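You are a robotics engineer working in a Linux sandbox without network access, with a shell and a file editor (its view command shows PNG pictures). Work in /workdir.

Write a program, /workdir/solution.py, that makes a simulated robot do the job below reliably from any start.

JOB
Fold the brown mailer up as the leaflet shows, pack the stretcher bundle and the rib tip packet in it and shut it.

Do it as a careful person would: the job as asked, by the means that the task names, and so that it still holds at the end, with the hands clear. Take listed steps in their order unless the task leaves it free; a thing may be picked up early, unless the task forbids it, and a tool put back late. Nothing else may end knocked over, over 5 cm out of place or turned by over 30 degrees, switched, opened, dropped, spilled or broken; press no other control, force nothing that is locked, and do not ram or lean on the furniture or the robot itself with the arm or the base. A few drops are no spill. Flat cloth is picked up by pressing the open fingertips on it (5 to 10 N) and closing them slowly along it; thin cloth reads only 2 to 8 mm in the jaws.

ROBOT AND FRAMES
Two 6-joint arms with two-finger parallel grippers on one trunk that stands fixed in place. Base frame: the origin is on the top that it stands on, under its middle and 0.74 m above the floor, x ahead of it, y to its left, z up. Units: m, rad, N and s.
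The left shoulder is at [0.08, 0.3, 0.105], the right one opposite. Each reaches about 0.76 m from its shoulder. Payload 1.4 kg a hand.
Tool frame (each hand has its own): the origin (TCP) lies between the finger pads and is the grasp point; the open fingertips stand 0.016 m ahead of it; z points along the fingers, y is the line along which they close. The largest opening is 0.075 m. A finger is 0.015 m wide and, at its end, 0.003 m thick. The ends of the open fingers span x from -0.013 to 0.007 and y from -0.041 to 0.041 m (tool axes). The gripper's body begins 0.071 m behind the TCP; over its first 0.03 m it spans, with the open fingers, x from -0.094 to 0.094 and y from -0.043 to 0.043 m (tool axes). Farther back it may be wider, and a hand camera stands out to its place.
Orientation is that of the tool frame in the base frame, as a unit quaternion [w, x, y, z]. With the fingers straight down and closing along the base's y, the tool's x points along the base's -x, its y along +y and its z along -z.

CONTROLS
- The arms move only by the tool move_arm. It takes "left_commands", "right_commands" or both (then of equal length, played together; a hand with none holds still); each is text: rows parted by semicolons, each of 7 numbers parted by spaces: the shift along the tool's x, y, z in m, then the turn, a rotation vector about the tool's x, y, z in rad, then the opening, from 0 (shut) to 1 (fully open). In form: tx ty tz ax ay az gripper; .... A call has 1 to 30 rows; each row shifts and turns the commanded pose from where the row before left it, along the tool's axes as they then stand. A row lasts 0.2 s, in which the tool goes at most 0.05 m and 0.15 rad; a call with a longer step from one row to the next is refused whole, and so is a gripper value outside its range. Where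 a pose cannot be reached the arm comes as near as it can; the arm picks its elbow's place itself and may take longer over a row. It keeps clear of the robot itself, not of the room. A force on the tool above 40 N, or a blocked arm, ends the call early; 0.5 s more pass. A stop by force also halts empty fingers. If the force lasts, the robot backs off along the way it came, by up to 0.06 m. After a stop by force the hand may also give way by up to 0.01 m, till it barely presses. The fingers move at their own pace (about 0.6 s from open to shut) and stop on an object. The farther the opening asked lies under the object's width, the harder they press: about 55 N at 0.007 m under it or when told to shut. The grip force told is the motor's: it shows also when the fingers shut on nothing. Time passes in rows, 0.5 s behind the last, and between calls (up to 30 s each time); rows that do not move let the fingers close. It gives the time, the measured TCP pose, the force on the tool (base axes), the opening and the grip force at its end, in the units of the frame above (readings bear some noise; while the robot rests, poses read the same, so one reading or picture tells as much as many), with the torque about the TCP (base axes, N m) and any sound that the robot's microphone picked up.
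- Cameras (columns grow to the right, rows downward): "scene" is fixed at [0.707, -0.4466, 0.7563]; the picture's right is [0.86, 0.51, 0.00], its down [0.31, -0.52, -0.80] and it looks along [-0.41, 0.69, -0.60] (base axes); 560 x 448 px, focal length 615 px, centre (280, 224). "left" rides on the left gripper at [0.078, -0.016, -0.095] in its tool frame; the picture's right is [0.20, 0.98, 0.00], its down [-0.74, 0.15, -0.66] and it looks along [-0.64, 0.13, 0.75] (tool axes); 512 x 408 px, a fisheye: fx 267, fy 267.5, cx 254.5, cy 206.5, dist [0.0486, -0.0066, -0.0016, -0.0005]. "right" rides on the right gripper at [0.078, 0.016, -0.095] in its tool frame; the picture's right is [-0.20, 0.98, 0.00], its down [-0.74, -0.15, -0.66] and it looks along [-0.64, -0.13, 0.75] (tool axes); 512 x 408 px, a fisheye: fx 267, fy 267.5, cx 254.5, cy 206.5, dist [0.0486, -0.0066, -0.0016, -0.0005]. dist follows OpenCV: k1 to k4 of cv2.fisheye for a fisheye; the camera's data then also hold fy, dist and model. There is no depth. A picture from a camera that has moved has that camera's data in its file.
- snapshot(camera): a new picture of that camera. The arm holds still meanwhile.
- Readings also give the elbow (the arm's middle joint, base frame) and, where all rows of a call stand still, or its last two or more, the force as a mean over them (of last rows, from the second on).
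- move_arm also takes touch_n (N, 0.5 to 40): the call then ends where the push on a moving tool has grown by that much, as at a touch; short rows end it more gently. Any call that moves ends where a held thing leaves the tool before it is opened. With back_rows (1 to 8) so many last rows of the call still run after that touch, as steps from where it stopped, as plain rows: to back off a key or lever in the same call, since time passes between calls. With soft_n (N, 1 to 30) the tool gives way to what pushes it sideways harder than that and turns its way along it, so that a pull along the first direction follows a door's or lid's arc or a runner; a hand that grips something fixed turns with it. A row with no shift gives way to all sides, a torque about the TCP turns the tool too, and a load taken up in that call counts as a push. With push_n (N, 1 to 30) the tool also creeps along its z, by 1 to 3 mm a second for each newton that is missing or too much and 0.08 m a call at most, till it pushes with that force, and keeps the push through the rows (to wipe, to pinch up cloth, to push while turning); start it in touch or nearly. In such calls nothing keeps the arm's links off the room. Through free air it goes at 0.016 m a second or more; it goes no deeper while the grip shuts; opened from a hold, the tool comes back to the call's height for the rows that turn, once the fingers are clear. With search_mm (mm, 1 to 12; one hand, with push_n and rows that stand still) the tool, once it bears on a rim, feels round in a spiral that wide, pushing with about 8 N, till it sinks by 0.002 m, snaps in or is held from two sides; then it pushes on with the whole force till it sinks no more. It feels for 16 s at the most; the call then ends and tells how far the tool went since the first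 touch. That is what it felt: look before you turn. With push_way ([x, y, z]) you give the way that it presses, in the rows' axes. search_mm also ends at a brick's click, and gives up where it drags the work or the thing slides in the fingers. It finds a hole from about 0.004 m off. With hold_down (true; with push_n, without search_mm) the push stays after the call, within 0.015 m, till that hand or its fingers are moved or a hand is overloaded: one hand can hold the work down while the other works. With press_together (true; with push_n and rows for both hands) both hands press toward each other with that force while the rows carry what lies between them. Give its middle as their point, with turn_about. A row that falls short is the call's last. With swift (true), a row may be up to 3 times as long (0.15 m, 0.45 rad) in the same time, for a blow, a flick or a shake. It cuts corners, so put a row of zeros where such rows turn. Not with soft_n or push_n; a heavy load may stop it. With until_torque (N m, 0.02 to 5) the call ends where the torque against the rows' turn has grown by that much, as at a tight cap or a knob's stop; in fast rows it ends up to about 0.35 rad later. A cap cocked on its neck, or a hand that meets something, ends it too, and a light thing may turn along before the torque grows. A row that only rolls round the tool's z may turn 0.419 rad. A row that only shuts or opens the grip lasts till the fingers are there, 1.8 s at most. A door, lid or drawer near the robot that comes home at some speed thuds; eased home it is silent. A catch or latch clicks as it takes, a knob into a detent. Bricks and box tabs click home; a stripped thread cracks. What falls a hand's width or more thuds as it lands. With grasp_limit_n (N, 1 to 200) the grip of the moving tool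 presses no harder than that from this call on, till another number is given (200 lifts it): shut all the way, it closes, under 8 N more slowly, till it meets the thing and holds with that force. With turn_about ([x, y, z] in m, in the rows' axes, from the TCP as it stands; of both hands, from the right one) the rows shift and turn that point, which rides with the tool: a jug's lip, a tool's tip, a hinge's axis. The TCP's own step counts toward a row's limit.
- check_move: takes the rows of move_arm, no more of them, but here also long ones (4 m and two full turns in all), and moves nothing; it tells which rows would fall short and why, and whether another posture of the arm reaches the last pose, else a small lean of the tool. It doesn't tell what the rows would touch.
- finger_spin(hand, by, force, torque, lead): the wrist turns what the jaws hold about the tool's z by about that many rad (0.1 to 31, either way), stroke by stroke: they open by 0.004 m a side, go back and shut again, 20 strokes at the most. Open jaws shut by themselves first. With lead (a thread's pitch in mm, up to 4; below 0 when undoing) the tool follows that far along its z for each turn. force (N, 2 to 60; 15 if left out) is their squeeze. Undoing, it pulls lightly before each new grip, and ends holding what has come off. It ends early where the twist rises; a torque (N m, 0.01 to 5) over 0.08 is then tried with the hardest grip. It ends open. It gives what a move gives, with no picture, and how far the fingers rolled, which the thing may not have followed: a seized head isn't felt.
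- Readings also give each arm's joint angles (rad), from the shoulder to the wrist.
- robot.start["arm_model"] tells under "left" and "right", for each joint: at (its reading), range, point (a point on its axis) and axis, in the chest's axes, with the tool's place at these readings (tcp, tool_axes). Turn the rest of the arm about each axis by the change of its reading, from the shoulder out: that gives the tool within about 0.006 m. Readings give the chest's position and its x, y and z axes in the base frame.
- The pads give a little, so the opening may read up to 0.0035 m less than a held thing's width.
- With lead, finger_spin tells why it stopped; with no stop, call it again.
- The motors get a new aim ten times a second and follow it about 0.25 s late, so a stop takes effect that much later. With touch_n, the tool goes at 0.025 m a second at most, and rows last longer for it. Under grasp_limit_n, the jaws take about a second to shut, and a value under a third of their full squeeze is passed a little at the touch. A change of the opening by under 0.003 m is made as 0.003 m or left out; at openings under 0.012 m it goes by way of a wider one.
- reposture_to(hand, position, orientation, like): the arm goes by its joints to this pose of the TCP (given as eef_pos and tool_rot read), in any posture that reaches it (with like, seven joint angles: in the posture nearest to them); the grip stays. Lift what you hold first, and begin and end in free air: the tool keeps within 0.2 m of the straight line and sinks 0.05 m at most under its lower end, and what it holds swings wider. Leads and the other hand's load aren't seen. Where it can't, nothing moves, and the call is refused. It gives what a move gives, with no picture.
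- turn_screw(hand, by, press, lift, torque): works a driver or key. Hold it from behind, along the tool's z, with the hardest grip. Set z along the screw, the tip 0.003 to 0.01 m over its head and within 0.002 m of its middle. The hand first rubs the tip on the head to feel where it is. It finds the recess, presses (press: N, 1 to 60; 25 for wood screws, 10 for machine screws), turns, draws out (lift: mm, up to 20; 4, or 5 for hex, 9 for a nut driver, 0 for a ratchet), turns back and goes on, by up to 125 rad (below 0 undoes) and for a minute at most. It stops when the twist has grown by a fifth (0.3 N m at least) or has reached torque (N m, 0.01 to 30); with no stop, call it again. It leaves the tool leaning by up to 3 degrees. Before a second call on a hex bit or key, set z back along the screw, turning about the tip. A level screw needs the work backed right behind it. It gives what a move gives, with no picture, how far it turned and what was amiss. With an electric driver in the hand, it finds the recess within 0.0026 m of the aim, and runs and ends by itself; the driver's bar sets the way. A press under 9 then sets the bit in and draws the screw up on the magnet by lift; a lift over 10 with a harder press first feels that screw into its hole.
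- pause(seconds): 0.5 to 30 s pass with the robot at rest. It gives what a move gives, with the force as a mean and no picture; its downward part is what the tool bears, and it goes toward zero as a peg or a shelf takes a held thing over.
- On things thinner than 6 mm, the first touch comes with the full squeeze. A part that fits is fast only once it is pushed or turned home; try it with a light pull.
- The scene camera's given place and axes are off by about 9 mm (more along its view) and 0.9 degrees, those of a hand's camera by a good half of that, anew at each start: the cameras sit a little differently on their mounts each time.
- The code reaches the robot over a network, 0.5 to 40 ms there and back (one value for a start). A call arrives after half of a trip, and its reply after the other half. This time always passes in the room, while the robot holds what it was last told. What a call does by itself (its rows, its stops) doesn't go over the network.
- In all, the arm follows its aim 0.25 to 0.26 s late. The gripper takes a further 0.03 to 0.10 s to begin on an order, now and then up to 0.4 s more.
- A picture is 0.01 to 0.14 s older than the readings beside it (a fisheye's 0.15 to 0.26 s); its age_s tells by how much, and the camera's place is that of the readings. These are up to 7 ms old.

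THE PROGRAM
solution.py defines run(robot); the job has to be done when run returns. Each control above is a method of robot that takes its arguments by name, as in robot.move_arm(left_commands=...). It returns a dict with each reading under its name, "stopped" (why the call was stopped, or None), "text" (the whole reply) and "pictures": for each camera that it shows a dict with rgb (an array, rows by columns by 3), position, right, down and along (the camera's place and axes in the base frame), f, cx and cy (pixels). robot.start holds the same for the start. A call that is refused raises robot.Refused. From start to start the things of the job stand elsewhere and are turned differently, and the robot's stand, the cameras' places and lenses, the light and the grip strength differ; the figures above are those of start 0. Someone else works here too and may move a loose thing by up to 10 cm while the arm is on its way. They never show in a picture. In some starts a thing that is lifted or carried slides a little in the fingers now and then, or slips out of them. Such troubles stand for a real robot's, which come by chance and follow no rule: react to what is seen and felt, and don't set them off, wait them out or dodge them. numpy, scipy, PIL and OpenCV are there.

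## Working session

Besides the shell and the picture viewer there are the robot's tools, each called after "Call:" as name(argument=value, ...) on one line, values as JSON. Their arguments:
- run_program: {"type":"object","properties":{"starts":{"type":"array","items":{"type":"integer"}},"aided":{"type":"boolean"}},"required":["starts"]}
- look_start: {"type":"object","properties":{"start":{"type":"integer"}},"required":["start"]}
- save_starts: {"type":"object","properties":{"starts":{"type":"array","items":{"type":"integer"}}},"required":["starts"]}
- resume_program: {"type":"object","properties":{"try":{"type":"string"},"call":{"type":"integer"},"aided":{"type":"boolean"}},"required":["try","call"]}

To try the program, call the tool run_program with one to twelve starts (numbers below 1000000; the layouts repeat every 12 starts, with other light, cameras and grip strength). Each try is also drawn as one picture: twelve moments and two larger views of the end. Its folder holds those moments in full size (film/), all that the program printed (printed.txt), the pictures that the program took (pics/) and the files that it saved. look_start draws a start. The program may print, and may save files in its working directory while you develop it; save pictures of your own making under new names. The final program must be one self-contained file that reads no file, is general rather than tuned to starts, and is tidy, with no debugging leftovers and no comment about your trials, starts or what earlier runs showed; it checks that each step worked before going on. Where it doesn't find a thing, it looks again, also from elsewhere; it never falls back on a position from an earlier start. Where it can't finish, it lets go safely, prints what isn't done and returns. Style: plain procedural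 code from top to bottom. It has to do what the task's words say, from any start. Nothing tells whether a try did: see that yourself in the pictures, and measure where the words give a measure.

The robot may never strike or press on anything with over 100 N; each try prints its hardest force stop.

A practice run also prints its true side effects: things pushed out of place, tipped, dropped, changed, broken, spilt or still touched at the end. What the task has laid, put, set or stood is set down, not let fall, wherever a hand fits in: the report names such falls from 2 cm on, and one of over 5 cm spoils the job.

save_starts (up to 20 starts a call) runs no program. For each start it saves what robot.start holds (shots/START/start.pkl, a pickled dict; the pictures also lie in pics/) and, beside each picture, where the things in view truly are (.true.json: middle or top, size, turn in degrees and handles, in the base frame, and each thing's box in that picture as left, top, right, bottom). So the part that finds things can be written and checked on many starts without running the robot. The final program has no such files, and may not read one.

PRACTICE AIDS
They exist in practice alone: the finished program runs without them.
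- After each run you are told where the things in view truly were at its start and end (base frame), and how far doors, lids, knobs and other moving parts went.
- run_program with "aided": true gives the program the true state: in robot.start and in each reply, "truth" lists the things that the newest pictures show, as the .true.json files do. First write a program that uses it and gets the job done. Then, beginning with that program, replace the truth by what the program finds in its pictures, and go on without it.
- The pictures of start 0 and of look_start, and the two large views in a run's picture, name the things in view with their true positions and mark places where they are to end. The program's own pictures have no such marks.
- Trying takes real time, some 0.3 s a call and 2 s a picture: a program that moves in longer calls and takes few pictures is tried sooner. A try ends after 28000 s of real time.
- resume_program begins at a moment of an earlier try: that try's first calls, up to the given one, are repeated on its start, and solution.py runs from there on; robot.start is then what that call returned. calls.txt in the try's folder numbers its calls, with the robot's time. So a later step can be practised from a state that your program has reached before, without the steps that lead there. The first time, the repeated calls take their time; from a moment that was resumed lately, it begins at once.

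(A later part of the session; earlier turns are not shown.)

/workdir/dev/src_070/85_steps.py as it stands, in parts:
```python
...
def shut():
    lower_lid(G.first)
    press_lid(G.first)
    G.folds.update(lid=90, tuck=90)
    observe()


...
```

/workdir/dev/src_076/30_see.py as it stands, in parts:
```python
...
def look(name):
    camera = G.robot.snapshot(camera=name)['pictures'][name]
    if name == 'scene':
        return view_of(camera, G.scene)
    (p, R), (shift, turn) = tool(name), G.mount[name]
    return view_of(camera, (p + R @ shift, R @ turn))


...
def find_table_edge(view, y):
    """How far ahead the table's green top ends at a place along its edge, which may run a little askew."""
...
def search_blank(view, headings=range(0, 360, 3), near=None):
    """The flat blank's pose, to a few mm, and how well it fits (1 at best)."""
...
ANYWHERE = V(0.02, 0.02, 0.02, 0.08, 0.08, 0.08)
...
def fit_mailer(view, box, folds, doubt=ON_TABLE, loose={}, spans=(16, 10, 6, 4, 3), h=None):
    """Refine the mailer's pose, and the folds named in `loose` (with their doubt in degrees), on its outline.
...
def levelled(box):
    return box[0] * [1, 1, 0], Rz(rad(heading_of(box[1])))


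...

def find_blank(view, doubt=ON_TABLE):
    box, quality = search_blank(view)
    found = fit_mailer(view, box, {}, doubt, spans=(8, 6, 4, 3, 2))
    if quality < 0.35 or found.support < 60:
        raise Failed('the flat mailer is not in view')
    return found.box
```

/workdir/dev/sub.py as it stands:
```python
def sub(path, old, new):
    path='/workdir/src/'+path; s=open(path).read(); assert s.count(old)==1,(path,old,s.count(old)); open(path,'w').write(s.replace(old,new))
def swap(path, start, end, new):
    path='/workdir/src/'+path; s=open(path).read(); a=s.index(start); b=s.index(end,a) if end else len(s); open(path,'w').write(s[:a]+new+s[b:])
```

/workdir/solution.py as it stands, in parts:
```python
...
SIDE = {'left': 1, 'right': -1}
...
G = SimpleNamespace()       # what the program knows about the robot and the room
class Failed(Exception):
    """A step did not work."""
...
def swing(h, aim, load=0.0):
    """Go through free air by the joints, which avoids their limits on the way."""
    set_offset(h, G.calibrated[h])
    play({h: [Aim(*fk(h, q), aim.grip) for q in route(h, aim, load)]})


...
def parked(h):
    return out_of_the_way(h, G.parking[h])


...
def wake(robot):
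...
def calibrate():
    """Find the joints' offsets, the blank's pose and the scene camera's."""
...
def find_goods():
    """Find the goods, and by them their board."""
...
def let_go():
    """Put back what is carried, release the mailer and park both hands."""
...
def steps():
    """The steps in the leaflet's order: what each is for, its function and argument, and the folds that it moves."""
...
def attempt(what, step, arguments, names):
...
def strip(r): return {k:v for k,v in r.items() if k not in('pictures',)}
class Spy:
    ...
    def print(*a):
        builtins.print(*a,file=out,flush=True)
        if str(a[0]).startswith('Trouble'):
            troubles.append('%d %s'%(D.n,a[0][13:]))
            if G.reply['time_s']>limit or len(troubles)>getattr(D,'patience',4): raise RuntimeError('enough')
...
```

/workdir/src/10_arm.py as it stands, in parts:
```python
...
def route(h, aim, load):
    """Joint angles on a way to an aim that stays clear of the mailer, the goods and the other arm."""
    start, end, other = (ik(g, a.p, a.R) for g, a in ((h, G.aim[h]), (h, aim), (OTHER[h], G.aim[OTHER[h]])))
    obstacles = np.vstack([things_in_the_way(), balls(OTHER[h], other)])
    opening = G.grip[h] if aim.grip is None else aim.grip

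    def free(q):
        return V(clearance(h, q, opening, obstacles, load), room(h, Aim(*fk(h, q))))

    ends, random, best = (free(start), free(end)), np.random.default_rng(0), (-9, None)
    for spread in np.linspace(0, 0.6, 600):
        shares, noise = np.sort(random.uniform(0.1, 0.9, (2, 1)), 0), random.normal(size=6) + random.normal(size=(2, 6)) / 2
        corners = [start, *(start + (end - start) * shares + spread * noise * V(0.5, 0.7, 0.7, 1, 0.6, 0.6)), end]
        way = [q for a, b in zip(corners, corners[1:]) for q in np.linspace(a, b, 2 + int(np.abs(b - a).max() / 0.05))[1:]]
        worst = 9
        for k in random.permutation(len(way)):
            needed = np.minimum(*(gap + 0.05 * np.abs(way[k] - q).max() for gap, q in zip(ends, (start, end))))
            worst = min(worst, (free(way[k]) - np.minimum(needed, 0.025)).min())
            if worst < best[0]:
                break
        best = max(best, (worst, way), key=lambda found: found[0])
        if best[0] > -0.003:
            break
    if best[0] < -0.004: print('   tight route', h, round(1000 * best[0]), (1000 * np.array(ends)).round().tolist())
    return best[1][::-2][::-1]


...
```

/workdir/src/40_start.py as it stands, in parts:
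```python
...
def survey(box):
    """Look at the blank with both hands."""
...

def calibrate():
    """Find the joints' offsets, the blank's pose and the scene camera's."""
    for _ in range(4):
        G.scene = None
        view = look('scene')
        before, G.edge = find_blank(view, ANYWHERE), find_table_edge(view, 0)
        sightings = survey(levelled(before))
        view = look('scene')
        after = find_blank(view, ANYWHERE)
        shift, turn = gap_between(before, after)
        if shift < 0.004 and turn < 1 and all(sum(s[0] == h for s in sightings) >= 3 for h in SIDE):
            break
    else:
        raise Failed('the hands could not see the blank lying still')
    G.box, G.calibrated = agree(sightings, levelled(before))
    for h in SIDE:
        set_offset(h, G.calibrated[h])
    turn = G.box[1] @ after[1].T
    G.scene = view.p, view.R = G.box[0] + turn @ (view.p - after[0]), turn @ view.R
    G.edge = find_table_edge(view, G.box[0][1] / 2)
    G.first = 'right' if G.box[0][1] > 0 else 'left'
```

Call:
resume_program(try="076_start59", call=221, aided=true)

```text
start 59: the program ran to its end; ended at 824 s after 131 calls; force stops 0; side effects: none; picture: runs/080_start59/film.png
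truly, at the start (base frame, m): brown mailer middle [0.242, 0.194, 0.002], turned 78.0 degrees; stretcher bundle middle [0.154, 0.603, 0.018], turned 115.0 degrees; brown mailer inside top [0.238, 0.195, 0.003], turned 78.0 degrees; rib tip packet middle [0.21, 0.471, 0.019], turned 26.0 degrees; goods board middle [0.172, 0.561, 0.005], turned 23.0 degrees; white tray middle [-0.195, 0.615, 0.015], turned 90.0 degrees; buffer spring middle [0.05, 0.975, 0.022], turned 90.0 degrees; short shaft middle [-0.015, 0.975, 0.097], turned 90.0 degrees; red rosette middle [0.115, 0.975, 0.021], turned 90.0 degrees; brown mailer right lid wing middle [0.1, 0.34, 0.002], turned to 0.0 degrees (shut 90.0, open 0.0); brown mailer right inner wall middle [0.285, 0.391, 0.002], turned to 0.0 degrees (shut 90.0, open 0.0); peg board middle [0.05, 1.005, 0.02], turned 90.0 degrees; brown mailer right back ear middle [0.186, 0.33, 0.002], turned to 0.0 degrees (shut 90.0, open 0.0); brown mailer left inner wall middle [0.199, -0.003, 0.002], turned to 0.0 degrees (shut 90.0, open 0.0); brown mailer right wall top middle [0.278, 0.357, 0.002], turned to 0.0 degrees (shut 90.0, open 0.0); square blue handle middle [0.115, 1.035, 0.037], turned 90.0 degrees
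truly, at the end (base frame, m): brown mailer middle [0.283, 0.03, 0.002], turned 89.0 degrees; stretcher bundle middle [0.304, 0.028, 0.012], turned -93.0 degrees; rib tip packet middle [0.259, 0.047, 0.013], turned -92.0 degrees; goods board middle [0.172, 0.561, 0.005], turned 23.0 degrees; brown mailer right wall top middle [0.286, 0.128, 0.065], turned to 82.2 degrees (shut 90.0, open 0.0); brown mailer right outer wall middle [0.286, 0.131, 0.033], turned to 89.6 degrees (shut 90.0, open 0.0); brown mailer right inner wall middle [0.286, 0.124, 0.034], turned to 97.1 degrees (shut 90.0, open 0.0); brown mailer right lid wing middle [0.285, 0.12, 0.039], turned to 89.1 degrees (shut 90.0, open 0.0)
truly, parts that move: brown mailer right lid wing turns from 90 (shut) to 0 (open) degrees: 0 at the start, -1.3 to 172 on the way, 89.1 at the end; brown mailer right inner wall turns from 90 (shut) to 0 (open) degrees: 0 at the start, 0 to 110.3 on the way, 97.1 at the end; brown mailer right back ear turns from 90 (shut) to 0 (open) degrees: 0 at the start, -4.1 to 172 on the way, 89.5 at the end; brown mailer left inner wall turns from 90 (shut) to 0 (open) degrees: 0 at the start, 0 to 110.7 on the way, 96.5 at the end; brown mailer right wall top turns from 90 (shut) to 0 (open) degrees: 0 at the start, 0 to 99.4 on the way, 82.2 at the end; brown mailer right outer wall turns from 90 (shut) to 0 (open) degrees: -0 at the start, -0.6 to 90.4 on the way, 89.6 at the end; brown mailer right front ear turns from 90 (shut) to 0 (open) degrees: -0 at the start, -27.8 to 172 on the way, 89.5 at the end; brown mailer back wall turns from 90 (shut) to 0 (open) degrees: -0 at the start, -0.2 to 143.3 on the way, 91.2 at the end
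all done 352 []
```

```bash
cd /workdir; cut -c1-200 runs/080_start59/log.txt | sed -e 's/ box [-0-9,]* th/ th/' 
```

```text
resume 076_start59/s221
   place [0. 0. 0.] 0 0
   224 L 158/267 m0.01 moved 2 err [6 1 0] -0.0  dq [-0.1  0.3  0.2 -0.6  0.3 -0. ]
225 before pinch th -10 |fw=89 bw=89 Lfe=90? Lbe=90? Low=90 Lwt=82 Liw=98 Rfe=90 Rbe=90 Row=90 Rwt=82 Riw=97 | l tip [57 43 39] err [2 0 6] 1deg w37.2
   228 S 244/304 m0.01 moved 7 err [5 0 0] 1.2 
   232 S 288/382 m0.02 moved 2 err [7 0 0] 1.4 
rib tip packet left (10, 0) -1 [-1.8 -3.  -0.5]
236 down th -16 | | l tip [-184  446   10] err [1 2 8] 1deg w74.9
   241 L 105/135 m0.07 moved 5 err [ 3 -2  0] 0.8  dq [-0.2 -0.4 -0.3  0.2  0.3  0.6]
243 laid th -16 | | l tip [-20  20  13] err [4 2 5] 1deg w43.6
   250 S 294/380 m0.04 moved 4 err [7 0 0] 1.6 
reach [0.047 0.05  0.022] [-0.024  0.015  0.012]
250 == 8 the rib tip packet done t=598 th -15 |fw=89? bw=89? Lfe=90? Lbe=90? Low=90 Lwt=82 Liw=98 Rfe=90? Rbe=90 Row=90 Rwt=83 Riw=97
   place [0. 0. 0.] 0 0
stretcher bundle left (12, 0) -1 [-7.2  0.6 -0. ]
254 down th -15 | | l tip [-262  566   13] err [ 3  2 11] 1deg w51.6
   260 L 67/77 m0.11 moved 3 err [ 5 -2  0] 1.0  dq [-0.2 -0.2 -0.1  0.   0.2  0.4]
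262 laid th -15 | | l tip [24 -2  9] err [3 2 6] 0deg w21.6
   268 S 291/382 m0.04 moved 3 err [7 0 0] 1.6 
reach [0.033 0.073 0.021] [ 0.022 -0.001  0.012]
268 == 9 the stretcher bundle done t=632 th -15 |fw=89? bw=89? Lfe=90? Lbe=90 Low=90 Lwt=82 Liw=98 Rfe=90 Rbe=90 Row=90 Rwt=83 Riw=97
   place [0. 0. 0.] 0 0
   270 L 188/219 m0.09 moved 5 err [ 4 -5  0] 1.6  dq [-0.2 -0.  -0.1 -0.5 -0.1 -0.2]
271 before pinch th -15 | | l tip [-52  64 120] err [2 2 4] 1deg w33.6
273 lid held th -15 |Llw=2 | l tip [-52  64 118] err [2 2 2] 1deg w2.2
   275 R 133/166 m0.01 moved 3 err [ 3 -2  0] 0.3  dq [-0.  -0.1  0.   0.3  0.2 -0. ]
277 follow [0. 0. 0.] th -14 | | r tip [-81 -37 211] err [-4 -2 -2] 0deg w45.4
   tuck angle -3 r 42
278 follow [0.9 0.1 0.1] th -12 |l=2 lt=10 | r tip [-62 -37 209] err [ 1 -2  0] 2deg w55.1
   tuck angle 25 r 43
279 follow [ 1.5  0.5 -0.5] th -11 |lt=19 | r tip [-59 -35 204] err [-5 -1  7] 1deg w65.6
   tuck angle 36 r 42
280 follow [ 3.8  1.1 -3.1] th -11 |lt=55 | r tip [-47 -30 186] err [1 4 5] 3deg w69.2
   tuck angle 67 r 41
281 follow [ 4.8  0.5 -4.2] th -11 |lt=90 | r tip [-42 -30 168] err [3 5 3] 3deg w69.4
   tuck angle 93 r 41
282 follow [ 5.2 -0.5 -4.3] th -11 |lt=103 | r tip [-38 -31 160] err [8 3 1] 3deg w69.5
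   tuck angle 102 r 46
283 follow [ 4.4 -1.1 -3.8] th -13 |lt=115 | r tip [-34 -41 146] err [14 -6 -7] 5deg w69.7
   tuck angle 115 r 56
   289 S 357/421 m0.05 moved 6 err [7 0 0] 1.1 
289 == 10 the tuck flap done t=669 th -13 |fw=89? bw=90? lt=58? Lfe=90? Lbe=90? Low=90 Lwt=82 Liw=98 Rfe=90 Rbe=90 Row=90 Rwt=83 Riw=97
   place [0. 0. 0.] 0 0
   291 R 178/260 m0.04 moved 4 err [7 4 0] -1.3  dq [-0.1 -0.1 -0.1  0.1 -0.4  1.3]
292 before pinch th -13 | | r tip [ 55 -43  39] err [0 0 7] 1deg w37.7
   295 S 251/298 m0.03 moved 7 err [5 0 0] 1.0 
   297 L 162/190 m0.05 moved 4 err [ 5 -4  0] 1.2  dq [-0.1 -0.1 -0.1 -0.3  0.1 -0.1]
298 behind th -18 |fw=91 | l tip [-94 125 114] err [2 2 1] 1deg w40.1
299 wing th -19 |l=-2 Llw=138 | l tip [-51  68 116] err [-8 -3  2] 3deg w50.4
300 flat th -19 |bw=91 l=2 Llw=172 | l tip [-46  54 117] err [2 4 3] 1deg w7.4
   303 S 240/283 m0.03 moved 4 err [5 0 0] 1.6 
303 == 11 the left wing done t=697 th -19 |fw=91 bw=90 lt=57? Lfe=90 Lbe=90? Low=90? Lwt=82 Liw=97 Llw=89? Rfe=90 Rbe=90? Row=90 Rwt=83 Riw=97
   place [0. 0. 0.] 0 0
   308 L 181/257 m0.02 moved 3 err [ 4 -3  0] 0.4  dq [-0.2  0.   0.  -0.   0.3  0.4]
309 before pinch th -19 | | l tip [57 44 40] err [1 1 7] 1deg w37.4
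   312 S 250/288 m0.08 moved 10 err [6 0 0] 1.3 
   314 R 161/177 m0.04 moved 4 err [3 1 0] 0.6  dq [-0.1 -0.1 -0.2 -0.4 -0.3 -0.2]
315 behind th 18 | | r tip [ -96 -127  113] err [ 0 -3 -1] 1deg w39.6
316 wing th 18 |Rlw=136 | r tip [-55 -70 115] err [-11   2   1] 2deg w49.9
317 flat th 18 |Rlw=172 | r tip [-47 -54 116] err [ 1 -4  2] 1deg w6.8
   320 S 299/322 m0.09 moved 3 err [6 0 0] 1.3 
320 == 12 the right wing done t=733 th 18 |fw=90 bw=90 lt=57? Lfe=90 Lbe=90? Low=90 Lwt=82 Liw=97 Llw=89 Rfe=90 Rbe=90? Row=90 Rwt=83 Riw=96 Rlw=89?
   place [0. 0. 0.] 0 0
   322 S 330/361 m0.06 moved 6 err [5 0 0] 1.9 
   326 S 396/431 m0.05 moved 1 err [ 6 -1  0] 1.8 
   328 R 150/188 m0.01 moved 4 err [5 3 0] 0.3  dq [-0.1 -0.2 -0.1 -0.3  0.  -0.1]
329 arc th -3 |l=9 lt=104 | r tip [-33 -14 150] err [-4  0 10] 2deg w49.3
330 follow [0. 0. 0.] th -3 |l=14 lt=107 | r tip [-21 -14 145] err [0 0 7] 3deg w49.3
   lid angle 10 r 71
331 follow [ 1.1  1.5 -2.2] th -2 |l=12 lt=121 | r tip [-16 -14 133] err [-3  1  0] 1deg w46.6
   lid angle 15 r 64
332 follow [ 1.6  1.3 -2.2] th -2 |l=17 | r tip [-10 -14 129] err [-3  1  0] 2deg w46.6
   lid angle 21 r 64
333 follow [ 2.2  1.1 -2.2] th -2 |l=23 | r tip [ -2 -14 124] err [-2  1  0] 2deg w46.7
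   lid angle 28 r 64
334 follow [ 2.5  0.9 -2.1] th -2 |l=30 | r tip [  4 -14 118] err [-2  1  0] 1deg w46.8
   lid angle 34 r 64
335 follow [ 2.8  0.6 -2. ] th -2 |l=36 | r tip [ 10 -14 111] err [-1  0  0] 1deg w46.9
   lid angle 41 r 64
336 follow [ 3.   0.4 -1.9] th -2 |l=44 | r tip [ 16 -14 103] err [ 0  1 -1] 1deg w47.0
   lid angle 48 r 65
337 follow [ 3.   0.1 -1.4] th -2 |l=51 | r tip [ 20 -14  95] err [ 0  1 -1] 1deg w47.0
   lid angle 55 r 65
338 follow [ 3.  -0.3 -0.9] th -2 |l=57 | r tip [ 23 -14  88] err [ 0  1 -1] 1deg w47.0
   lid angle 61 r 65
339 follow [ 3.  -0.6 -0.4] th -2 |l=64 lt=119 | r tip [ 25 -14  79] err [ 1  1 -1] 2deg w47.0
   lid angle 67 r 65
340 follow [0. 0. 0.] th -2 |l=68 lt=116 | r tip [ 25 -14  76] err [ 1  1 -3] 1deg w48.1
   lid angle 69 r 63
341 follow [-0.  -0.9  1.1] th -3 |l=71 lt=108 | r tip [ 28 -16  77] err [ 1 -1 -3] 1deg w49.2
   lid angle 72 r 63
342 follow [-0.1 -1.   2. ] th -3 |fw=89 lt=104 | r tip [ 25 -19  78] err [-9 -4 -3] 3deg w58.6
   lid angle 70 r 54
343 follow [ 1.  -0.4  1.8] th -3 |l=83 lt=96 | r tip [ 25 -22  70] err [-14  -6  -9] 4deg w66.7
   lid angle 81 r 47
344 follow [2.7 0.1 2.3] th -2 |l=87 lt=92 | r tip [ 34 -21  69] err [-9 -6 -3] 2deg w69.8
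   lid angle 86 r 54
345 follow [4.1 1.7 1.2] th -1 |l=91 lt=88 | r tip [ 41 -17  66] err [-3 -2  1] 1deg w70.0
   lid angle 90 r 60
346 follow [ 4.8  2.8 -0. ] th -1 | | r tip [ 41 -17  66] err [-3 -2  1] 1deg w70.0
   lid angle 90 r 60
   350 S 317/355 m0.02 moved 12 err [6 0 0] 0.7 
350 == 13 the lid done t=793 th -1 |fw=89? bw=91? l=91? lt=88? Lfe=90? Lbe=90? Low=90 Lwt=82 Liw=97 Llw=89 Rfe=90? Rbe=90? Row=90? Rwt=83? Riw=96? Rlw=89?
352 == linger done t=824 th -1 |fw=89? bw=91? l=91? lt=88? Lfe=90? Lbe=90? Low=90 Lwt=82 Liw=97 Llw=89 Rfe=90? Rbe=90? Row=90? Rwt=83? Riw=96? Rlw=89?
```

View /workdir/runs/080_start59/film.png

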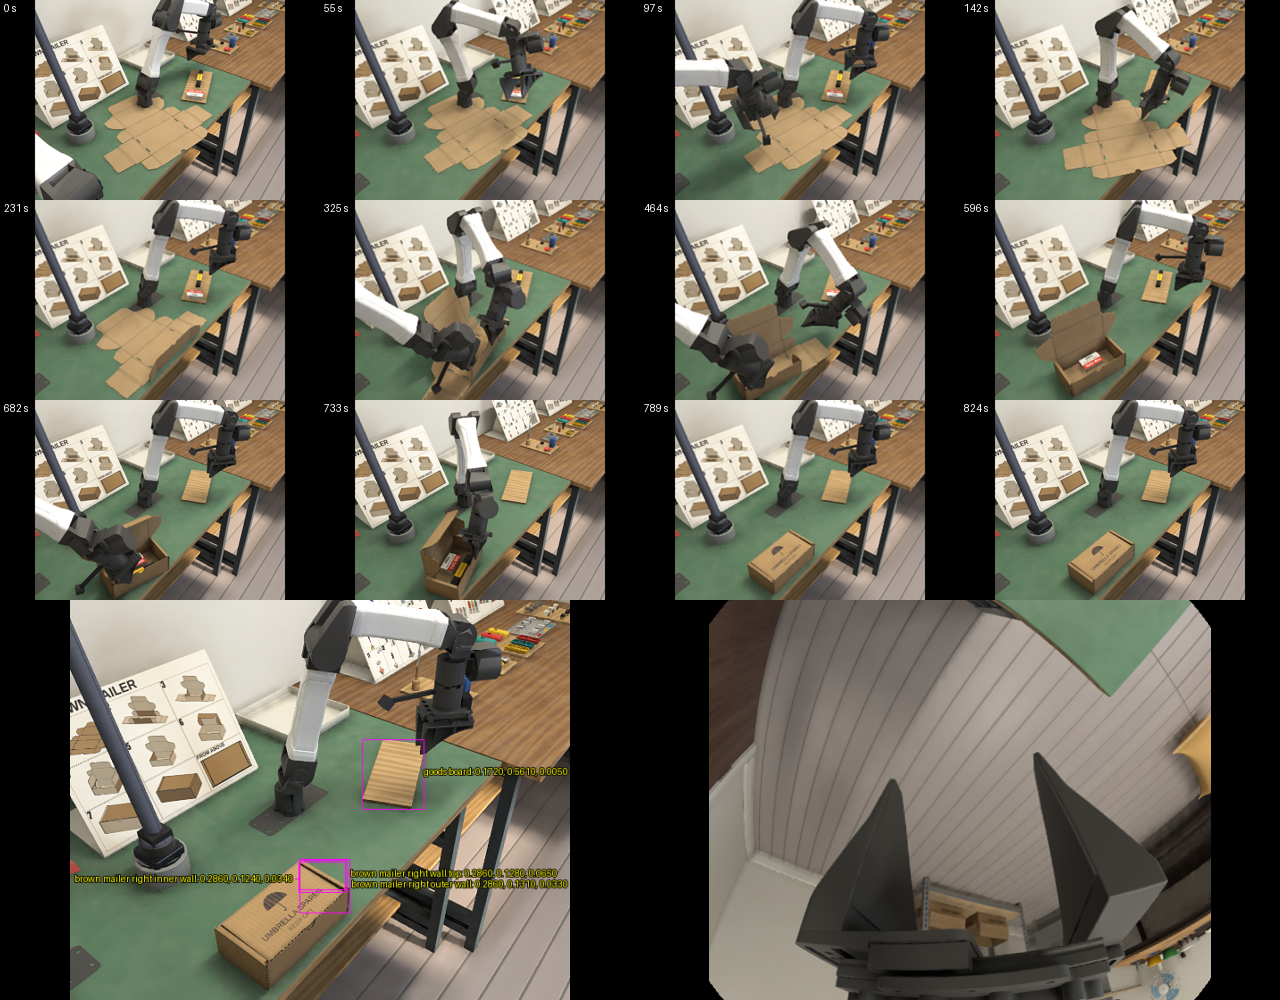

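```bash
cd /workdir; cat > src/90_run.py <<'E'


def run(robot):
    undone = ['the mailer']
    try:
        wake(robot)
        calibrate()
        find_goods()
        undone = [step[0] for step in steps()]
        for step in steps():
            attempt(*step)
            undone.pop(0)
        print('The mailer is folded, packed and shut.')
    except (Failed, robot.Refused) as trouble:
        print('Stopped, since %s. Not done: %s.' % (trouble, ', '.join(undone)))
        let_go()
E
cat > dev/release.py <<'E'
"""final build: src without the practice lines"""
import glob,re,subprocess
parts=[]
for f in sorted(glob.glob('/workdir/src/[1-9]*.py')):
    lines=[l for l in open(f).read().split('\n') if not re.match(r"\s*st\(",l) and not l.endswith('# dbg')]
    parts.append('\n'.join(lines).strip('\n'))
s='\n\n\n'.join(parts)+'\n'
assert not re.search(r"\bD\.|dbg|\bst\(|\bsave\(",s)
open('/workdir/solution.py','w').write(s); compile(s,'s','exec'); print(len(s.split('\n')),'lines')
E
cd dev; python3 - <<'E'
from sub import *
sub('10_arm.py',"(1000 * np.array(ends)).round().tolist())\n","(1000 * np.array(ends)).round().tolist())  # dbg\n")
sub('10_arm.py',"if best[0] < -0.004: print","if best[0] < -0.011: print")
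E
python3 release.py; cd ..; python3 -m pyflakes solution.py 2>&1 | head
python3 - <<'E'
import cv2
im=cv2.imread('/workdir/runs/076_start49/pics/061_scene.png')[45:255,340:545]
cv2.imwrite('/workdir/pics/m.png',cv2.resize(im,None,fx=3.5,fy=3.5,interpolation=cv2.INTER_CUBIC))
E
```

```text
1822 lines
python3.13: No module named pyflakes
```

```bash
cd /workdir/dev; python3 - <<'E'
from sub import *
swap('30_see.py','\n\ndef find_blank',None,'')
sub('40_start.py','''def calibrate():''','''def find_blank():
    """A picture of the scene camera and the blank's pose in it. Where it does not show, the arms make way."""
    for angle in (None, 100, 30):
        for h in SIDE if angle else ():
            G.parking[h] = angle
            swing(h, parked(h))
        view = look('scene')
        box, quality = search_blank(view)
        found = fit_mailer(view, box, {}, ANYWHERE, spans=(8, 6, 4, 3, 2))
        if quality > 0.35 and found.support > 60:
            return view, found.box
    raise Failed('the flat mailer is not in view')


def calibrate():''')
sub('40_start.py','''        G.scene = None
        view = look('scene')
        before, G.edge = find_blank(view, ANYWHERE), find_table_edge(view, 0)
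        sightings = survey(levelled(before))
        view = look('scene')
        after = find_blank(view, ANYWHERE)
''','''        view, before = find_blank()
        G.edge = find_table_edge(view, 0)
        sightings = survey(levelled(before))
        view, after = find_blank()
''')
E
tail -5 ../src/30_see.py; cd ..; dev/mk dev/x0.py
```

```text
    found = locate(h, names, tilted)
    if not (found or observe(tilted=tilted)) or np.linalg.norm(G.box[0] - before[0]) > 0.035:
        raise Failed('the mailer is not where it should be')
    if found:
        set_offset(h, G.offset[h] + found.offset)
```

Call:
run_program(starts=[108,49,50,111,112,113,126,55,128,57,58,131], aided=true)

```text
start 108: the program ran to its end; ended at 803 s after 354 calls; force stops 0; side effects: none; picture: runs/081_start108/film.png
truly, at the start (base frame, m): brown mailer middle [0.257, 0.204, 0.002], turned 52.0 degrees; stretcher bundle middle [0.125, 0.55, 0.018], turned -177.0 degrees; brown mailer inside top [0.254, 0.206, 0.003], turned 52.0 degrees; rib tip packet middle [0.268, 0.552, 0.019], turned 94.0 degrees; brown mailer right front ear middle [0.398, 0.248, 0.002], turned to -0.0 degrees (shut 90.0, open 0.0); brown mailer right wall top middle [0.36, 0.336, 0.002], turned to 0.0 degrees (shut 90.0, open 0.0); brown mailer right outer wall middle [0.338, 0.308, 0.002], turned to -0.0 degrees (shut 90.0, open 0.0); brown mailer right inner wall middle [0.381, 0.363, 0.002], turned to 0.0 degrees (shut 90.0, open 0.0); brown mailer right back ear middle [0.265, 0.351, 0.002], turned to 0.0 degrees (shut 90.0, open 0.0); brown mailer front wall middle [0.324, 0.151, 0.002], turned to 0.0 degrees (shut 90.0, open 0.0); brown mailer back wall middle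 [0.189, 0.256, 0.002], turned to -0.0 degrees (shut 90.0, open 0.0); brown mailer right lid wing middle [0.193, 0.397, 0.002], turned to 0.0 degrees (shut 90.0, open 0.0); brown mailer lid middle [0.123, 0.308, 0.002], turned to -0.0 degrees (shut 90.0, open 0.0); brown mailer left front ear middle [0.249, 0.056, 0.002], turned to -0.0 degrees (shut 90.0, open 0.0); brown mailer left outer wall middle [0.175, 0.099, 0.002], turned to -0.0 degrees (shut 90.0, open 0.0); brown mailer left back ear middle [0.116, 0.16, 0.002], turned to 0.0 degrees (shut 90.0, open 0.0)
truly, at the end (base frame, m): brown mailer middle [0.286, 0.029, 0.002], turned 89.0 degrees; stretcher bundle middle [0.306, 0.031, 0.012], turned -92.0 degrees; rib tip packet middle [0.261, 0.052, 0.013], turned -95.0 degrees; goods board middle [0.17, 0.551, 0.005], turned 91.0 degrees; brown mailer right lid wing middle [0.287, 0.139, 0.08], turned to -22.6 degrees (shut 90.0, open 0.0); brown mailer right wall top middle [0.289, 0.126, 0.064], turned to 92.5 degrees (shut 90.0, open 0.0); brown mailer right outer wall middle [0.289, 0.13, 0.033], turned to 89.5 degrees (shut 90.0, open 0.0); brown mailer right inner wall middle [0.289, 0.122, 0.033], turned to 86.8 degrees (shut 90.0, open 0.0)
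truly, parts that move: brown mailer right front ear turns from 90 (shut) to 0 (open) degrees: -0 at the start, -27.1 to 172 on the way, 89.5 at the end; brown mailer right wall top turns from 90 (shut) to 0 (open) degrees: 0 at the start, 0 to 99.4 on the way, 92.5 at the end; brown mailer right outer wall turns from 90 (shut) to 0 (open) degrees: -0 at the start, -0.8 to 90.4 on the way, 89.5 at the end; brown mailer right inner wall turns from 90 (shut) to 0 (open) degrees: 0 at the start, 0 to 104.4 on the way, 86.8 at the end; brown mailer right back ear turns from 90 (shut) to 0 (open) degrees: 0 at the start, -3.8 to 172 on the way, 89.5 at the end; brown mailer front wall turns from 90 (shut) to 0 (open) degrees: 0 at the start, -3.1 to 147.7 on the way, 89 at the end; brown mailer back wall turns from 90 (shut) to 0 (open) degrees: -0 at the start, -0.4 to 143.8 on the way, 91.2 at the end; brown mailer right lid wing turns from 90 (shut) to 0 (open) degrees: 0 at the start, -22.6 to 10 on the way, -22.6 at the end
all done 354 []

start 49: the program ran to its end; ended at 628 s after 268 calls; force stops 0; side effects: none; picture: runs/081_start49/film.png
truly, at the start (base frame, m): brown mailer middle [0.209, -0.174, 0.002], turned 92.0 degrees; stretcher bundle middle [0.059, 0.146, 0.018], turned -179.0 degrees; brown mailer inside top [0.205, -0.174, 0.003], turned 92.0 degrees; rib tip packet middle [0.202, 0.144, 0.019], turned 92.0 degrees; brown mailer left front ear middle [0.298, -0.292, 0.002], turned to -0.0 degrees (shut 90.0, open 0.0); brown mailer front wall middle [0.294, -0.171, 0.002], turned to -0.0 degrees (shut 90.0, open 0.0); brown mailer left outer wall middle [0.214, -0.306, 0.002], turned to -0.0 degrees (shut 90.0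, open 0.0); brown mailer left wall top middle [0.215, -0.341, 0.002], turned to 0.0 degrees (shut 90.0, open 0.0); brown mailer left inner wall middle [0.216, -0.375, 0.002], turned to 0.0 degrees (shut 90.0, open 0.0); brown mailer left back ear middle [0.129, -0.298, 0.002], turned to 0.0 degrees (shut 90.0, open 0.0); brown mailer right front ear middle [0.289, -0.05, 0.002], turned to -0.0 degrees (shut 90.0, open 0.0); brown mailer back wall middle [0.124, -0.177, 0.002], turned to -0.0 degrees (shut 90.0, open 0.0); brown mailer right outer wall middle [0.205, -0.041, 0.002], turned to -0.0 degrees (shut 90.0, open 0.0); goods board middle [0.104, 0.146, 0.005], turned 89.0 degrees; brown mailer left lid wing middle [0.044, -0.292, 0.002], turned to 0.0 degrees (shut 90.0, open 0.0); brown mailer right back ear middle [0.121, -0.055, 0.002], turned to 0.0 degrees (shut 90.0, open 0.0)
truly, at the end (base frame, m): brown mailer middle [0.231, -0.015, 0.002], turned 93.0 degrees; stretcher bundle middle [0.059, 0.146, 0.018], turned -179.0 degrees; brown mailer inside top [0.227, -0.015, 0.003], turned 93.0 degrees; rib tip packet middle [0.202, 0.145, 0.019], turned 92.0 degrees; brown mailer left wall top middle [0.236, -0.112, 0.065], turned to 85.4 degrees (shut 90.0, open 0.0); brown mailer left inner wall middle [0.236, -0.109, 0.034], turned to 94.0 degrees (shut 90.0, open 0.0); brown mailer left outer wall middle [0.236, -0.116, 0.033], turned to 89.6 degrees (shut 90.0, open 0.0); brown mailer front wall middle [0.286, -0.012, 0.033], turned to 89.1 degrees (shut 90.0, open 0.0); brown mailer left lid wing middle [0.18, -0.13, 0.117], turned to -0.3 degrees (shut 90.0, open 0.0); brown mailer lid middle [0.174, -0.018, 0.117], turned to -1.3 degrees (shut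 90.0, open 0.0); brown mailer back wall middle [0.177, -0.018, 0.033], turned to 88.9 degrees (shut 90.0, open 0.0); brown mailer tuck flap middle [0.171, -0.018, 0.197], turned to -0.2 degrees (shut 90.0, open 0.0); brown mailer right wall top middle [0.226, 0.083, 0.065], turned to 84.1 degrees (shut 90.0, open 0.0); brown mailer right front ear middle [0.257, 0.084, 0.032], turned to 89.5 degrees (shut 90.0, open 0.0); brown mailer right inner wall middle [0.226, 0.079, 0.034], turned to 95.2 degrees (shut 90.0, open 0.0); brown mailer right outer wall middle [0.226, 0.086, 0.033], turned to 89.6 degrees (shut 90.0, open 0.0)
truly, parts that move: brown mailer left front ear turns from 90 (shut) to 0 (open) degrees: -0 at the start, -27.8 to 172 on the way, 89.5 at the end; brown mailer front wall turns from 90 (shut) to 0 (open) degrees: -0 at the start, -2.7 to 148.1 on the way, 89.1 at the end; brown mailer left outer wall turns from 90 (shut) to 0 (open) degrees: -0 at the start, -0.8 to 90.4 on the way, 89.6 at the end; brown mailer left wall top turns from 90 (shut) to 0 (open) degrees: 0 at the start, -0.1 to 99.5 on the way, 85.4 at the end; brown mailer left inner wall turns from 90 (shut) to 0 (open) degrees: 0 at the start, 0 to 106.9 on the way, 94 at the end; brown mailer left back ear turns from 90 (shut) to 0 (open) degrees: 0 at the start, -2.4 to 172 on the way, 89.5 at the end; brown mailer right front ear turns from 90 (shut) to 0 (open) degrees: -0 at the start, -27.8 to 172 on the way, 89.5 at the end; brown mailer back wall turns from 90 (shut) to 0 (open) degrees: -0 at the start, -0.8 to 142.1 on the way, 88.9 at the end
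FAILED in the rib tip packet: RuntimeError('enough') 268 ['244 the rib tip packet: the mailer is not where it should be.', '256 the rib tip packet: the mailer is not where it should be.', '268 the rib tip packet: the mailer is not where it should be.']

start 50: the program ran to its end; ended at 858 s after 378 calls; force stops 0; side effects: none; picture: runs/081_start50/film.png
truly, at the start (base frame, m): brown mailer middle [0.21, 0.158, 0.002], turned 59.0 degrees; stretcher bundle middle [0.123, 0.602, 0.018], turned 104.0 degrees; brown mailer inside top [0.206, 0.161, 0.003], turned 59.0 degrees; rib tip packet middle [0.154, 0.462, 0.019], turned 15.0 degrees; brown mailer right inner wall middle [0.314, 0.331, 0.002], turned to 0.0 degrees (shut 90.0, open 0.0); brown mailer right front ear middle [0.344, 0.219, 0.002], turned to -0.0 degrees (shut 90.0, open 0.0); brown mailer right wall top middle [0.296, 0.302, 0.002], turned to 0.0 degrees (shut 90.0, open 0.0); brown mailer right outer wall middle [0.278, 0.272, 0.002], turned to -0.0 degrees (shut 90.0, open 0.0); brown mailer right back ear middle [0.2, 0.306, 0.002], turned to 0.0 degrees (shut 90.0, open 0.0); brown mailer front wall middle [0.283, 0.114, 0.002], turned to 0.0 degrees (shut 90.0, open 0.0); brown mailer back wall middle [0.136, 0.203, 0.002], turned to -0.0 degrees (shut 90.0, open 0.0); brown mailer right lid wing middle [0.123, 0.343, 0.002], turned to 0.0 degrees (shut 90.0, open 0.0); brown mailer left front ear middle [0.219, 0.011, 0.002], turned to -0.0 degrees (shut 90.0, open 0.0); brown mailer lid middle [0.065, 0.246, 0.002], turned to -0.0 degrees (shut 90.0, open 0.0); brown mailer left outer wall middle [0.141, 0.045, 0.002], turned to -0.0 degrees (shut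 90.0, open 0.0); goods board middle [0.133, 0.558, 0.005], turned 12.0 degrees
truly, at the end (base frame, m): brown mailer middle [0.276, 0.025, 0.002], turned 84.0 degrees; stretcher bundle middle [0.293, 0.031, 0.012], turned -98.0 degrees; rib tip packet middle [0.251, 0.042, 0.013], turned -95.0 degrees; goods board middle [0.133, 0.558, 0.005], turned 12.0 degrees; brown mailer right wall top middle [0.286, 0.122, 0.065], turned to 86.8 degrees (shut 90.0, open 0.0); brown mailer right outer wall middle [0.286, 0.125, 0.033], turned to 89.6 degrees (shut 90.0, open 0.0); brown mailer right inner wall middle [0.286, 0.118, 0.034], turned to 92.5 degrees (shut 90.0, open 0.0); brown mailer right lid wing middle [0.287, 0.114, 0.046], turned to 88.9 degrees (shut 90.0, open 0.0); brown mailer left lid wing middle [0.264, -0.085, 0.08], turned to -27.6 degrees (shut 90.0, open 0.0)
truly, parts that move: brown mailer right inner wall turns from 90 (shut) to 0 (open) degrees: 0 at the start, 0 to 107.2 on the way, 92.5 at the end; brown mailer right front ear turns from 90 (shut) to 0 (open) degrees: -0 at the start, -25.7 to 172 on the way, 89.5 at the end; brown mailer right wall top turns from 90 (shut) to 0 (open) degrees: 0 at the start, 0 to 99.3 on the way, 86.8 at the end; brown mailer right outer wall turns from 90 (shut) to 0 (open) degrees: -0 at the start, -0.8 to 90.4 on the way, 89.6 at the end; brown mailer right back ear turns from 90 (shut) to 0 (open) degrees: 0 at the start, -3.9 to 172 on the way, 89.5 at the end; brown mailer front wall turns from 90 (shut) to 0 (open) degrees: 0 at the start, -2.8 to 147.2 on the way, 89.1 at the end; brown mailer back wall turns from 90 (shut) to 0 (open) degrees: -0 at the start, -0.3 to 143.2 on the way, 91.2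 at the end; brown mailer right lid wing turns from 90 (shut) to 0 (open) degrees: 0 at the start, -1.2 to 172 on the way, 88.9 at the end
all done 378 ['100 the back wall: a move ended early: stopped in row 2 (right hand): the arm was blocked; the commanded pose is now the measured one.']

start 111: the program ran to its end; ended at 861 s after 380 calls; force stops 0; side effects: none; picture: runs/081_start111/film.png
truly, at the start (base frame, m): brown mailer middle [0.202, 0.228, 0.002], turned 82.0 degrees; stretcher bundle middle [0.144, 0.534, 0.018], turned -124.0 degrees; brown mailer inside top [0.198, 0.228, 0.003], turned 82.0 degrees; rib tip packet middle [0.228, 0.649, 0.019], turned 147.0 degrees; brown mailer right front ear middle [0.302, 0.337, 0.002], turned to -0.0 degrees (shut 90.0, open 0.0); brown mailer front wall middle [0.286, 0.216, 0.002], turned to 0.0 degrees (shut 90.0, open 0.0); brown mailer right outer wall middle [0.22, 0.359, 0.002], turned to -0.0 degrees (shut 90.0, open 0.0); brown mailer right wall top middle [0.225, 0.394, 0.002], turned to 0.0 degrees (shut 90.0, open 0.0); brown mailer right inner wall middle [0.229, 0.428, 0.002], turned to 0.0 degrees (shut 90.0, open 0.0); brown mailer left front ear middle [0.269, 0.096, 0.002], turned to -0.0 degrees (shut 90.0, open 0.0); brown mailer right back ear middle [0.135, 0.36, 0.002], turned to 0.0 degrees (shut 90.0, open 0.0); brown mailer back wall middle [0.117, 0.24, 0.002], turned to -0.0 degrees (shut 90.0, open 0.0); brown mailer left outer wall middle [0.184, 0.097, 0.002], turned to -0.0 degrees (shut 90.0, open 0.0); brown mailer left wall top middle [0.179, 0.062, 0.002], turned to 0.0 degrees (shut 90.0, open 0.0); brown mailer left back ear middle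 [0.102, 0.119, 0.002], turned to 0.0 degrees (shut 90.0, open 0.0); brown mailer left inner wall middle [0.174, 0.028, 0.002], turned to 0.0 degrees (shut 90.0, open 0.0)
truly, at the end (base frame, m): brown mailer middle [0.3, 0.04, 0.002], turned 90.0 degrees; stretcher bundle middle [0.322, 0.035, 0.012], turned 89.0 degrees; rib tip packet middle [0.278, 0.061, 0.013], turned -92.0 degrees; goods board middle [0.17, 0.57, 0.005], turned 144.0 degrees; brown mailer right wall top middle [0.3, 0.138, 0.065], turned to 83.3 degrees (shut 90.0, open 0.0); brown mailer right outer wall middle [0.3, 0.141, 0.033], turned to 89.6 degrees (shut 90.0, open 0.0); brown mailer right inner wall middle [0.3, 0.134, 0.034], turned to 96.0 degrees (shut 90.0, open 0.0); brown mailer right lid wing middle [0.299, 0.129, 0.039], turned to 91.8 degrees (shut 90.0, open 0.0)
truly, parts that move: brown mailer right front ear turns from 90 (shut) to 0 (open) degrees: -0 at the start, -27.8 to 172 on the way, 89.5 at the end; brown mailer front wall turns from 90 (shut) to 0 (open) degrees: 0 at the start, -3.2 to 148.3 on the way, 89.3 at the end; brown mailer right outer wall turns from 90 (shut) to 0 (open) degrees: -0 at the start, -0.9 to 90.4 on the way, 89.6 at the end; brown mailer right wall top turns from 90 (shut) to 0 (open) degrees: 0 at the start, 0 to 99.6 on the way, 83.3 at the end; brown mailer right inner wall turns from 90 (shut) to 0 (open) degrees: 0 at the start, 0 to 110 on the way, 96 at the end; brown mailer left front ear turns from 90 (shut) to 0 (open) degrees: -0 at the start, -27.8 to 172 on the way, 89.5 at the end; brown mailer right back ear turns from 90 (shut) to 0 (open) degrees: 0 at the start, -2.8 to 172 on the way, 89.5 at the end; brown mailer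 back wall turns from 90 (shut) to 0 (open) degrees: -0 at the start, -0.3 to 143.7 on the way, 91.1 at the end
all done 380 ['364 the lid: the lid does not stay shut.']

start 112: the program ran to its end; ended at 829 s after 380 calls; force stops 0; side effects: spares box right side is still touched; spares box right roll is still touched; spares box right dust is still touched; picture: runs/081_start112/film.png
truly, at the start (base frame, m): brown mailer middle [0.231, 0.214, 0.002], turned 75.0 degrees; stretcher bundle middle [0.092, 0.596, 0.018], turned 126.0 degrees; brown mailer inside top [0.227, 0.215, 0.003], turned 75.0 degrees; rib tip packet middle [0.172, 0.478, 0.019], turned 37.0 degrees; brown mailer right front ear middle [0.344, 0.31, 0.002], turned to -0.0 degrees (shut 90.0, open 0.0); brown mailer front wall middle [0.314, 0.192, 0.002], turned to 0.0 degrees (shut 90.0, open 0.0); brown mailer right outer wall middle [0.265, 0.342, 0.002], turned to -0.0 degrees (shut 90.0, open 0.0); brown mailer right wall top middle [0.274, 0.376, 0.002], turned to 0.0 degrees (shut 90.0, open 0.0); brown mailer right inner wall middle [0.283, 0.409, 0.002], turned to 0.0 degrees (shut 90.0, open 0.0); brown mailer right back ear middle [0.181, 0.353, 0.002], turned to 0.0 degrees (shut 90.0, open 0.0); brown mailer left front ear middle [0.281, 0.075, 0.002], turned to -0.0 degrees (shut 90.0, open 0.0); brown mailer back wall middle [0.148, 0.236, 0.002], turned to -0.0 degrees (shut 90.0, open 0.0); brown mailer left outer wall middle [0.197, 0.086, 0.002], turned to -0.0 degrees (shut 90.0, open 0.0); brown mailer right lid wing middle [0.096, 0.366, 0.002], turned to 0.0 degrees (shut 90.0, open 0.0); brown mailer left wall top middle [0.188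, 0.052, 0.002], turned to 0.0 degrees (shut 90.0, open 0.0); brown mailer left back ear middle [0.119, 0.118, 0.002], turned to 0.0 degrees (shut 90.0, open 0.0)
truly, at the end (base frame, m): brown mailer middle [0.231, -0.05, 0.01], turned 80.0 degrees; stretcher bundle middle [0.252, -0.059, 0.017], turned -104.0 degrees; brown mailer right lid wing middle [0.261, 0.036, 0.086], turned to 89.0 degrees (shut 90.0, open 0.0); brown mailer right wall top middle [0.258, 0.043, 0.072], turned to 84.1 degrees (shut 90.0, open 0.0); brown mailer right outer wall middle [0.254, 0.048, 0.041], turned to 90.3 degrees (shut 90.0, open 0.0); brown mailer front wall middle [0.289, -0.061, 0.032], turned to 89.6 degrees (shut 90.0, open 0.0); brown mailer lid middle [0.234, -0.051, 0.106], turned to 50.3 degrees (shut 90.0, open 0.0); brown mailer tuck flap middle [0.303, -0.063, 0.146], turned to 1.0 degrees (shut 90.0, open 0.0); brown mailer back wall middle [0.184, -0.042, 0.049], turned to 90.8 degrees (shut 90.0, open 0.0); brown mailer left lid wing middle [0.23, -0.142, 0.086], turned to 88.7 degrees (shut 90.0, open 0.0); brown mailer left wall top middle [0.224, -0.148, 0.072], turned to 84.1 degrees (shut 90.0, open 0.0); brown mailer left inner wall middle [0.22, -0.144, 0.042], turned to 95.2 degrees (shut 90.0, open 0.0); brown mailer left front ear middle [0.249, -0.153, 0.035], turned to 89.5 degrees (shut 90.0, open 0.0); brown mailer left outer wall middle [0.219, -0.151, 0.041], turned to 89.6 degrees (shut 90.0, open 0.0)
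truly, parts that move: brown mailer right front ear turns from 90 (shut) to 0 (open) degrees: -0 at the start, -27.8 to 172 on the way, 89.5 at the end; brown mailer front wall turns from 90 (shut) to 0 (open) degrees: 0 at the start, -2.6 to 148.3 on the way, 89.6 at the end; brown mailer right outer wall turns from 90 (shut) to 0 (open) degrees: -0 at the start, -0.8 to 90.4 on the way, 90.3 at the end; brown mailer right wall top turns from 90 (shut) to 0 (open) degrees: 0 at the start, 0 to 99.5 on the way, 84.1 at the end; brown mailer right inner wall turns from 90 (shut) to 0 (open) degrees: 0 at the start, 0 to 110.8 on the way, 95.2 at the end; brown mailer right back ear turns from 90 (shut) to 0 (open) degrees: 0 at the start, -2.3 to 172 on the way, 89.5 at the end; brown mailer left front ear turns from 90 (shut) to 0 (open) degrees: -0 at the start, -27.8 to 172 on the way, 89.5 at the end; brown mailer back wall turns from 90 (shut) to 0 (open) degrees: -0 at the start, -0.2 to 143.6 on the way, 90.8 at the end
FAILED in the lid: RuntimeError('enough') 380 ['333 the lid: the mailer is not where it should be.', '373 the lid: the lid does not stay shut.', '380 the lid: the left hand has no hold of the card.']

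start 113: the program ran to its end; ended at 862 s after 382 calls; force stops 0; side effects: none; picture: runs/081_start113/film.png
truly, at the start (base frame, m): brown mailer middle [0.166, 0.118, 0.002], turned 87.0 degrees; stretcher bundle middle [0.071, 0.634, 0.018], turned 77.0 degrees; brown mailer inside top [0.162, 0.118, 0.003], turned 87.0 degrees; rib tip packet middle [0.034, 0.496, 0.019], turned -12.0 degrees; brown mailer right front ear middle [0.258, 0.234, 0.002], turned to -0.0 degrees (shut 90.0, open 0.0); brown mailer right inner wall middle [0.178, 0.319, 0.002], turned to 0.0 degrees (shut 90.0, open 0.0); brown mailer right wall top middle [0.176, 0.285, 0.002], turned to 0.0 degrees (shut 90.0, open 0.0); brown mailer right outer wall middle [0.174, 0.25, 0.002], turned to -0.0 degrees (shut 90.0, open 0.0); brown mailer front wall middle [0.251, 0.113, 0.002], turned to 0.0 degrees (shut 90.0, open 0.0); brown mailer right back ear middle [0.09, 0.244, 0.002], turned to 0.0 degrees (shut 90.0, open 0.0); brown mailer left inner wall middle [0.154, -0.084, 0.002], turned to 0.0 degrees (shut 90.0, open 0.0); brown mailer left front ear middle [0.243, -0.008, 0.002], turned to -0.0 degrees (shut 90.0, open 0.0); brown mailer left wall top middle [0.156, -0.049, 0.002], turned to 0.0 degrees (shut 90.0, open 0.0); brown mailer back wall middle [0.081, 0.123, 0.002], turned to -0.0 degrees (shut 90.0, open 0.0); brown mailer left outer wall middle [0.158, -0.015, 0.002], turned to -0.0 degrees (shut 90.0, open 0.0); brown mailer right lid wing middle [0.004, 0.24, 0.002], turned to 0.0 degrees (shut 90.0, open 0.0)
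truly, at the end (base frame, m): brown mailer middle [0.264, 0.034, 0.002], turned 89.0 degrees; stretcher bundle middle [0.283, 0.034, 0.012], turned -92.0 degrees; rib tip packet middle [0.238, 0.059, 0.013], turned 89.0 degrees; goods board middle [0.059, 0.591, 0.005], turned -15.0 degrees; white tray middle [-0.245, 0.665, 0.015], turned 90.0 degrees; brown mailer right wall top middle [0.265, 0.132, 0.065], turned to 82.2 degrees (shut 90.0, open 0.0)
truly, parts that move: brown mailer right front ear turns from 90 (shut) to 0 (open) degrees: -0 at the start, -27.8 to 172 on the way, 89.5 at the end; brown mailer right inner wall turns from 90 (shut) to 0 (open) degrees: 0 at the start, 0 to 107 on the way, 97.1 at the end; brown mailer right wall top turns from 90 (shut) to 0 (open) degrees: 0 at the start, 0 to 99.5 on the way, 82.2 at the end; brown mailer right outer wall turns from 90 (shut) to 0 (open) degrees: -0 at the start, -0.7 to 90.4 on the way, 89.6 at the end; brown mailer front wall turns from 90 (shut) to 0 (open) degrees: 0 at the start, -3 to 148.4 on the way, 89.2 at the end; brown mailer right back ear turns from 90 (shut) to 0 (open) degrees: 0 at the start, -3.1 to 172 on the way, 89.5 at the end; brown mailer left inner wall turns from 90 (shut) to 0 (open) degrees: 0 at the start, 0 to 110.8 on the way, 93.9 at the end; brown mailer left front ear turns from 90 (shut) to 0 (open) degrees: -0 at the start, -27.8 to 172 on the way, 89.5 at the end
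all done 382 []

start 126: the program ran to its end; ended at 891 s after 399 calls; force stops 0; side effects: none; picture: runs/081_start126/film.png
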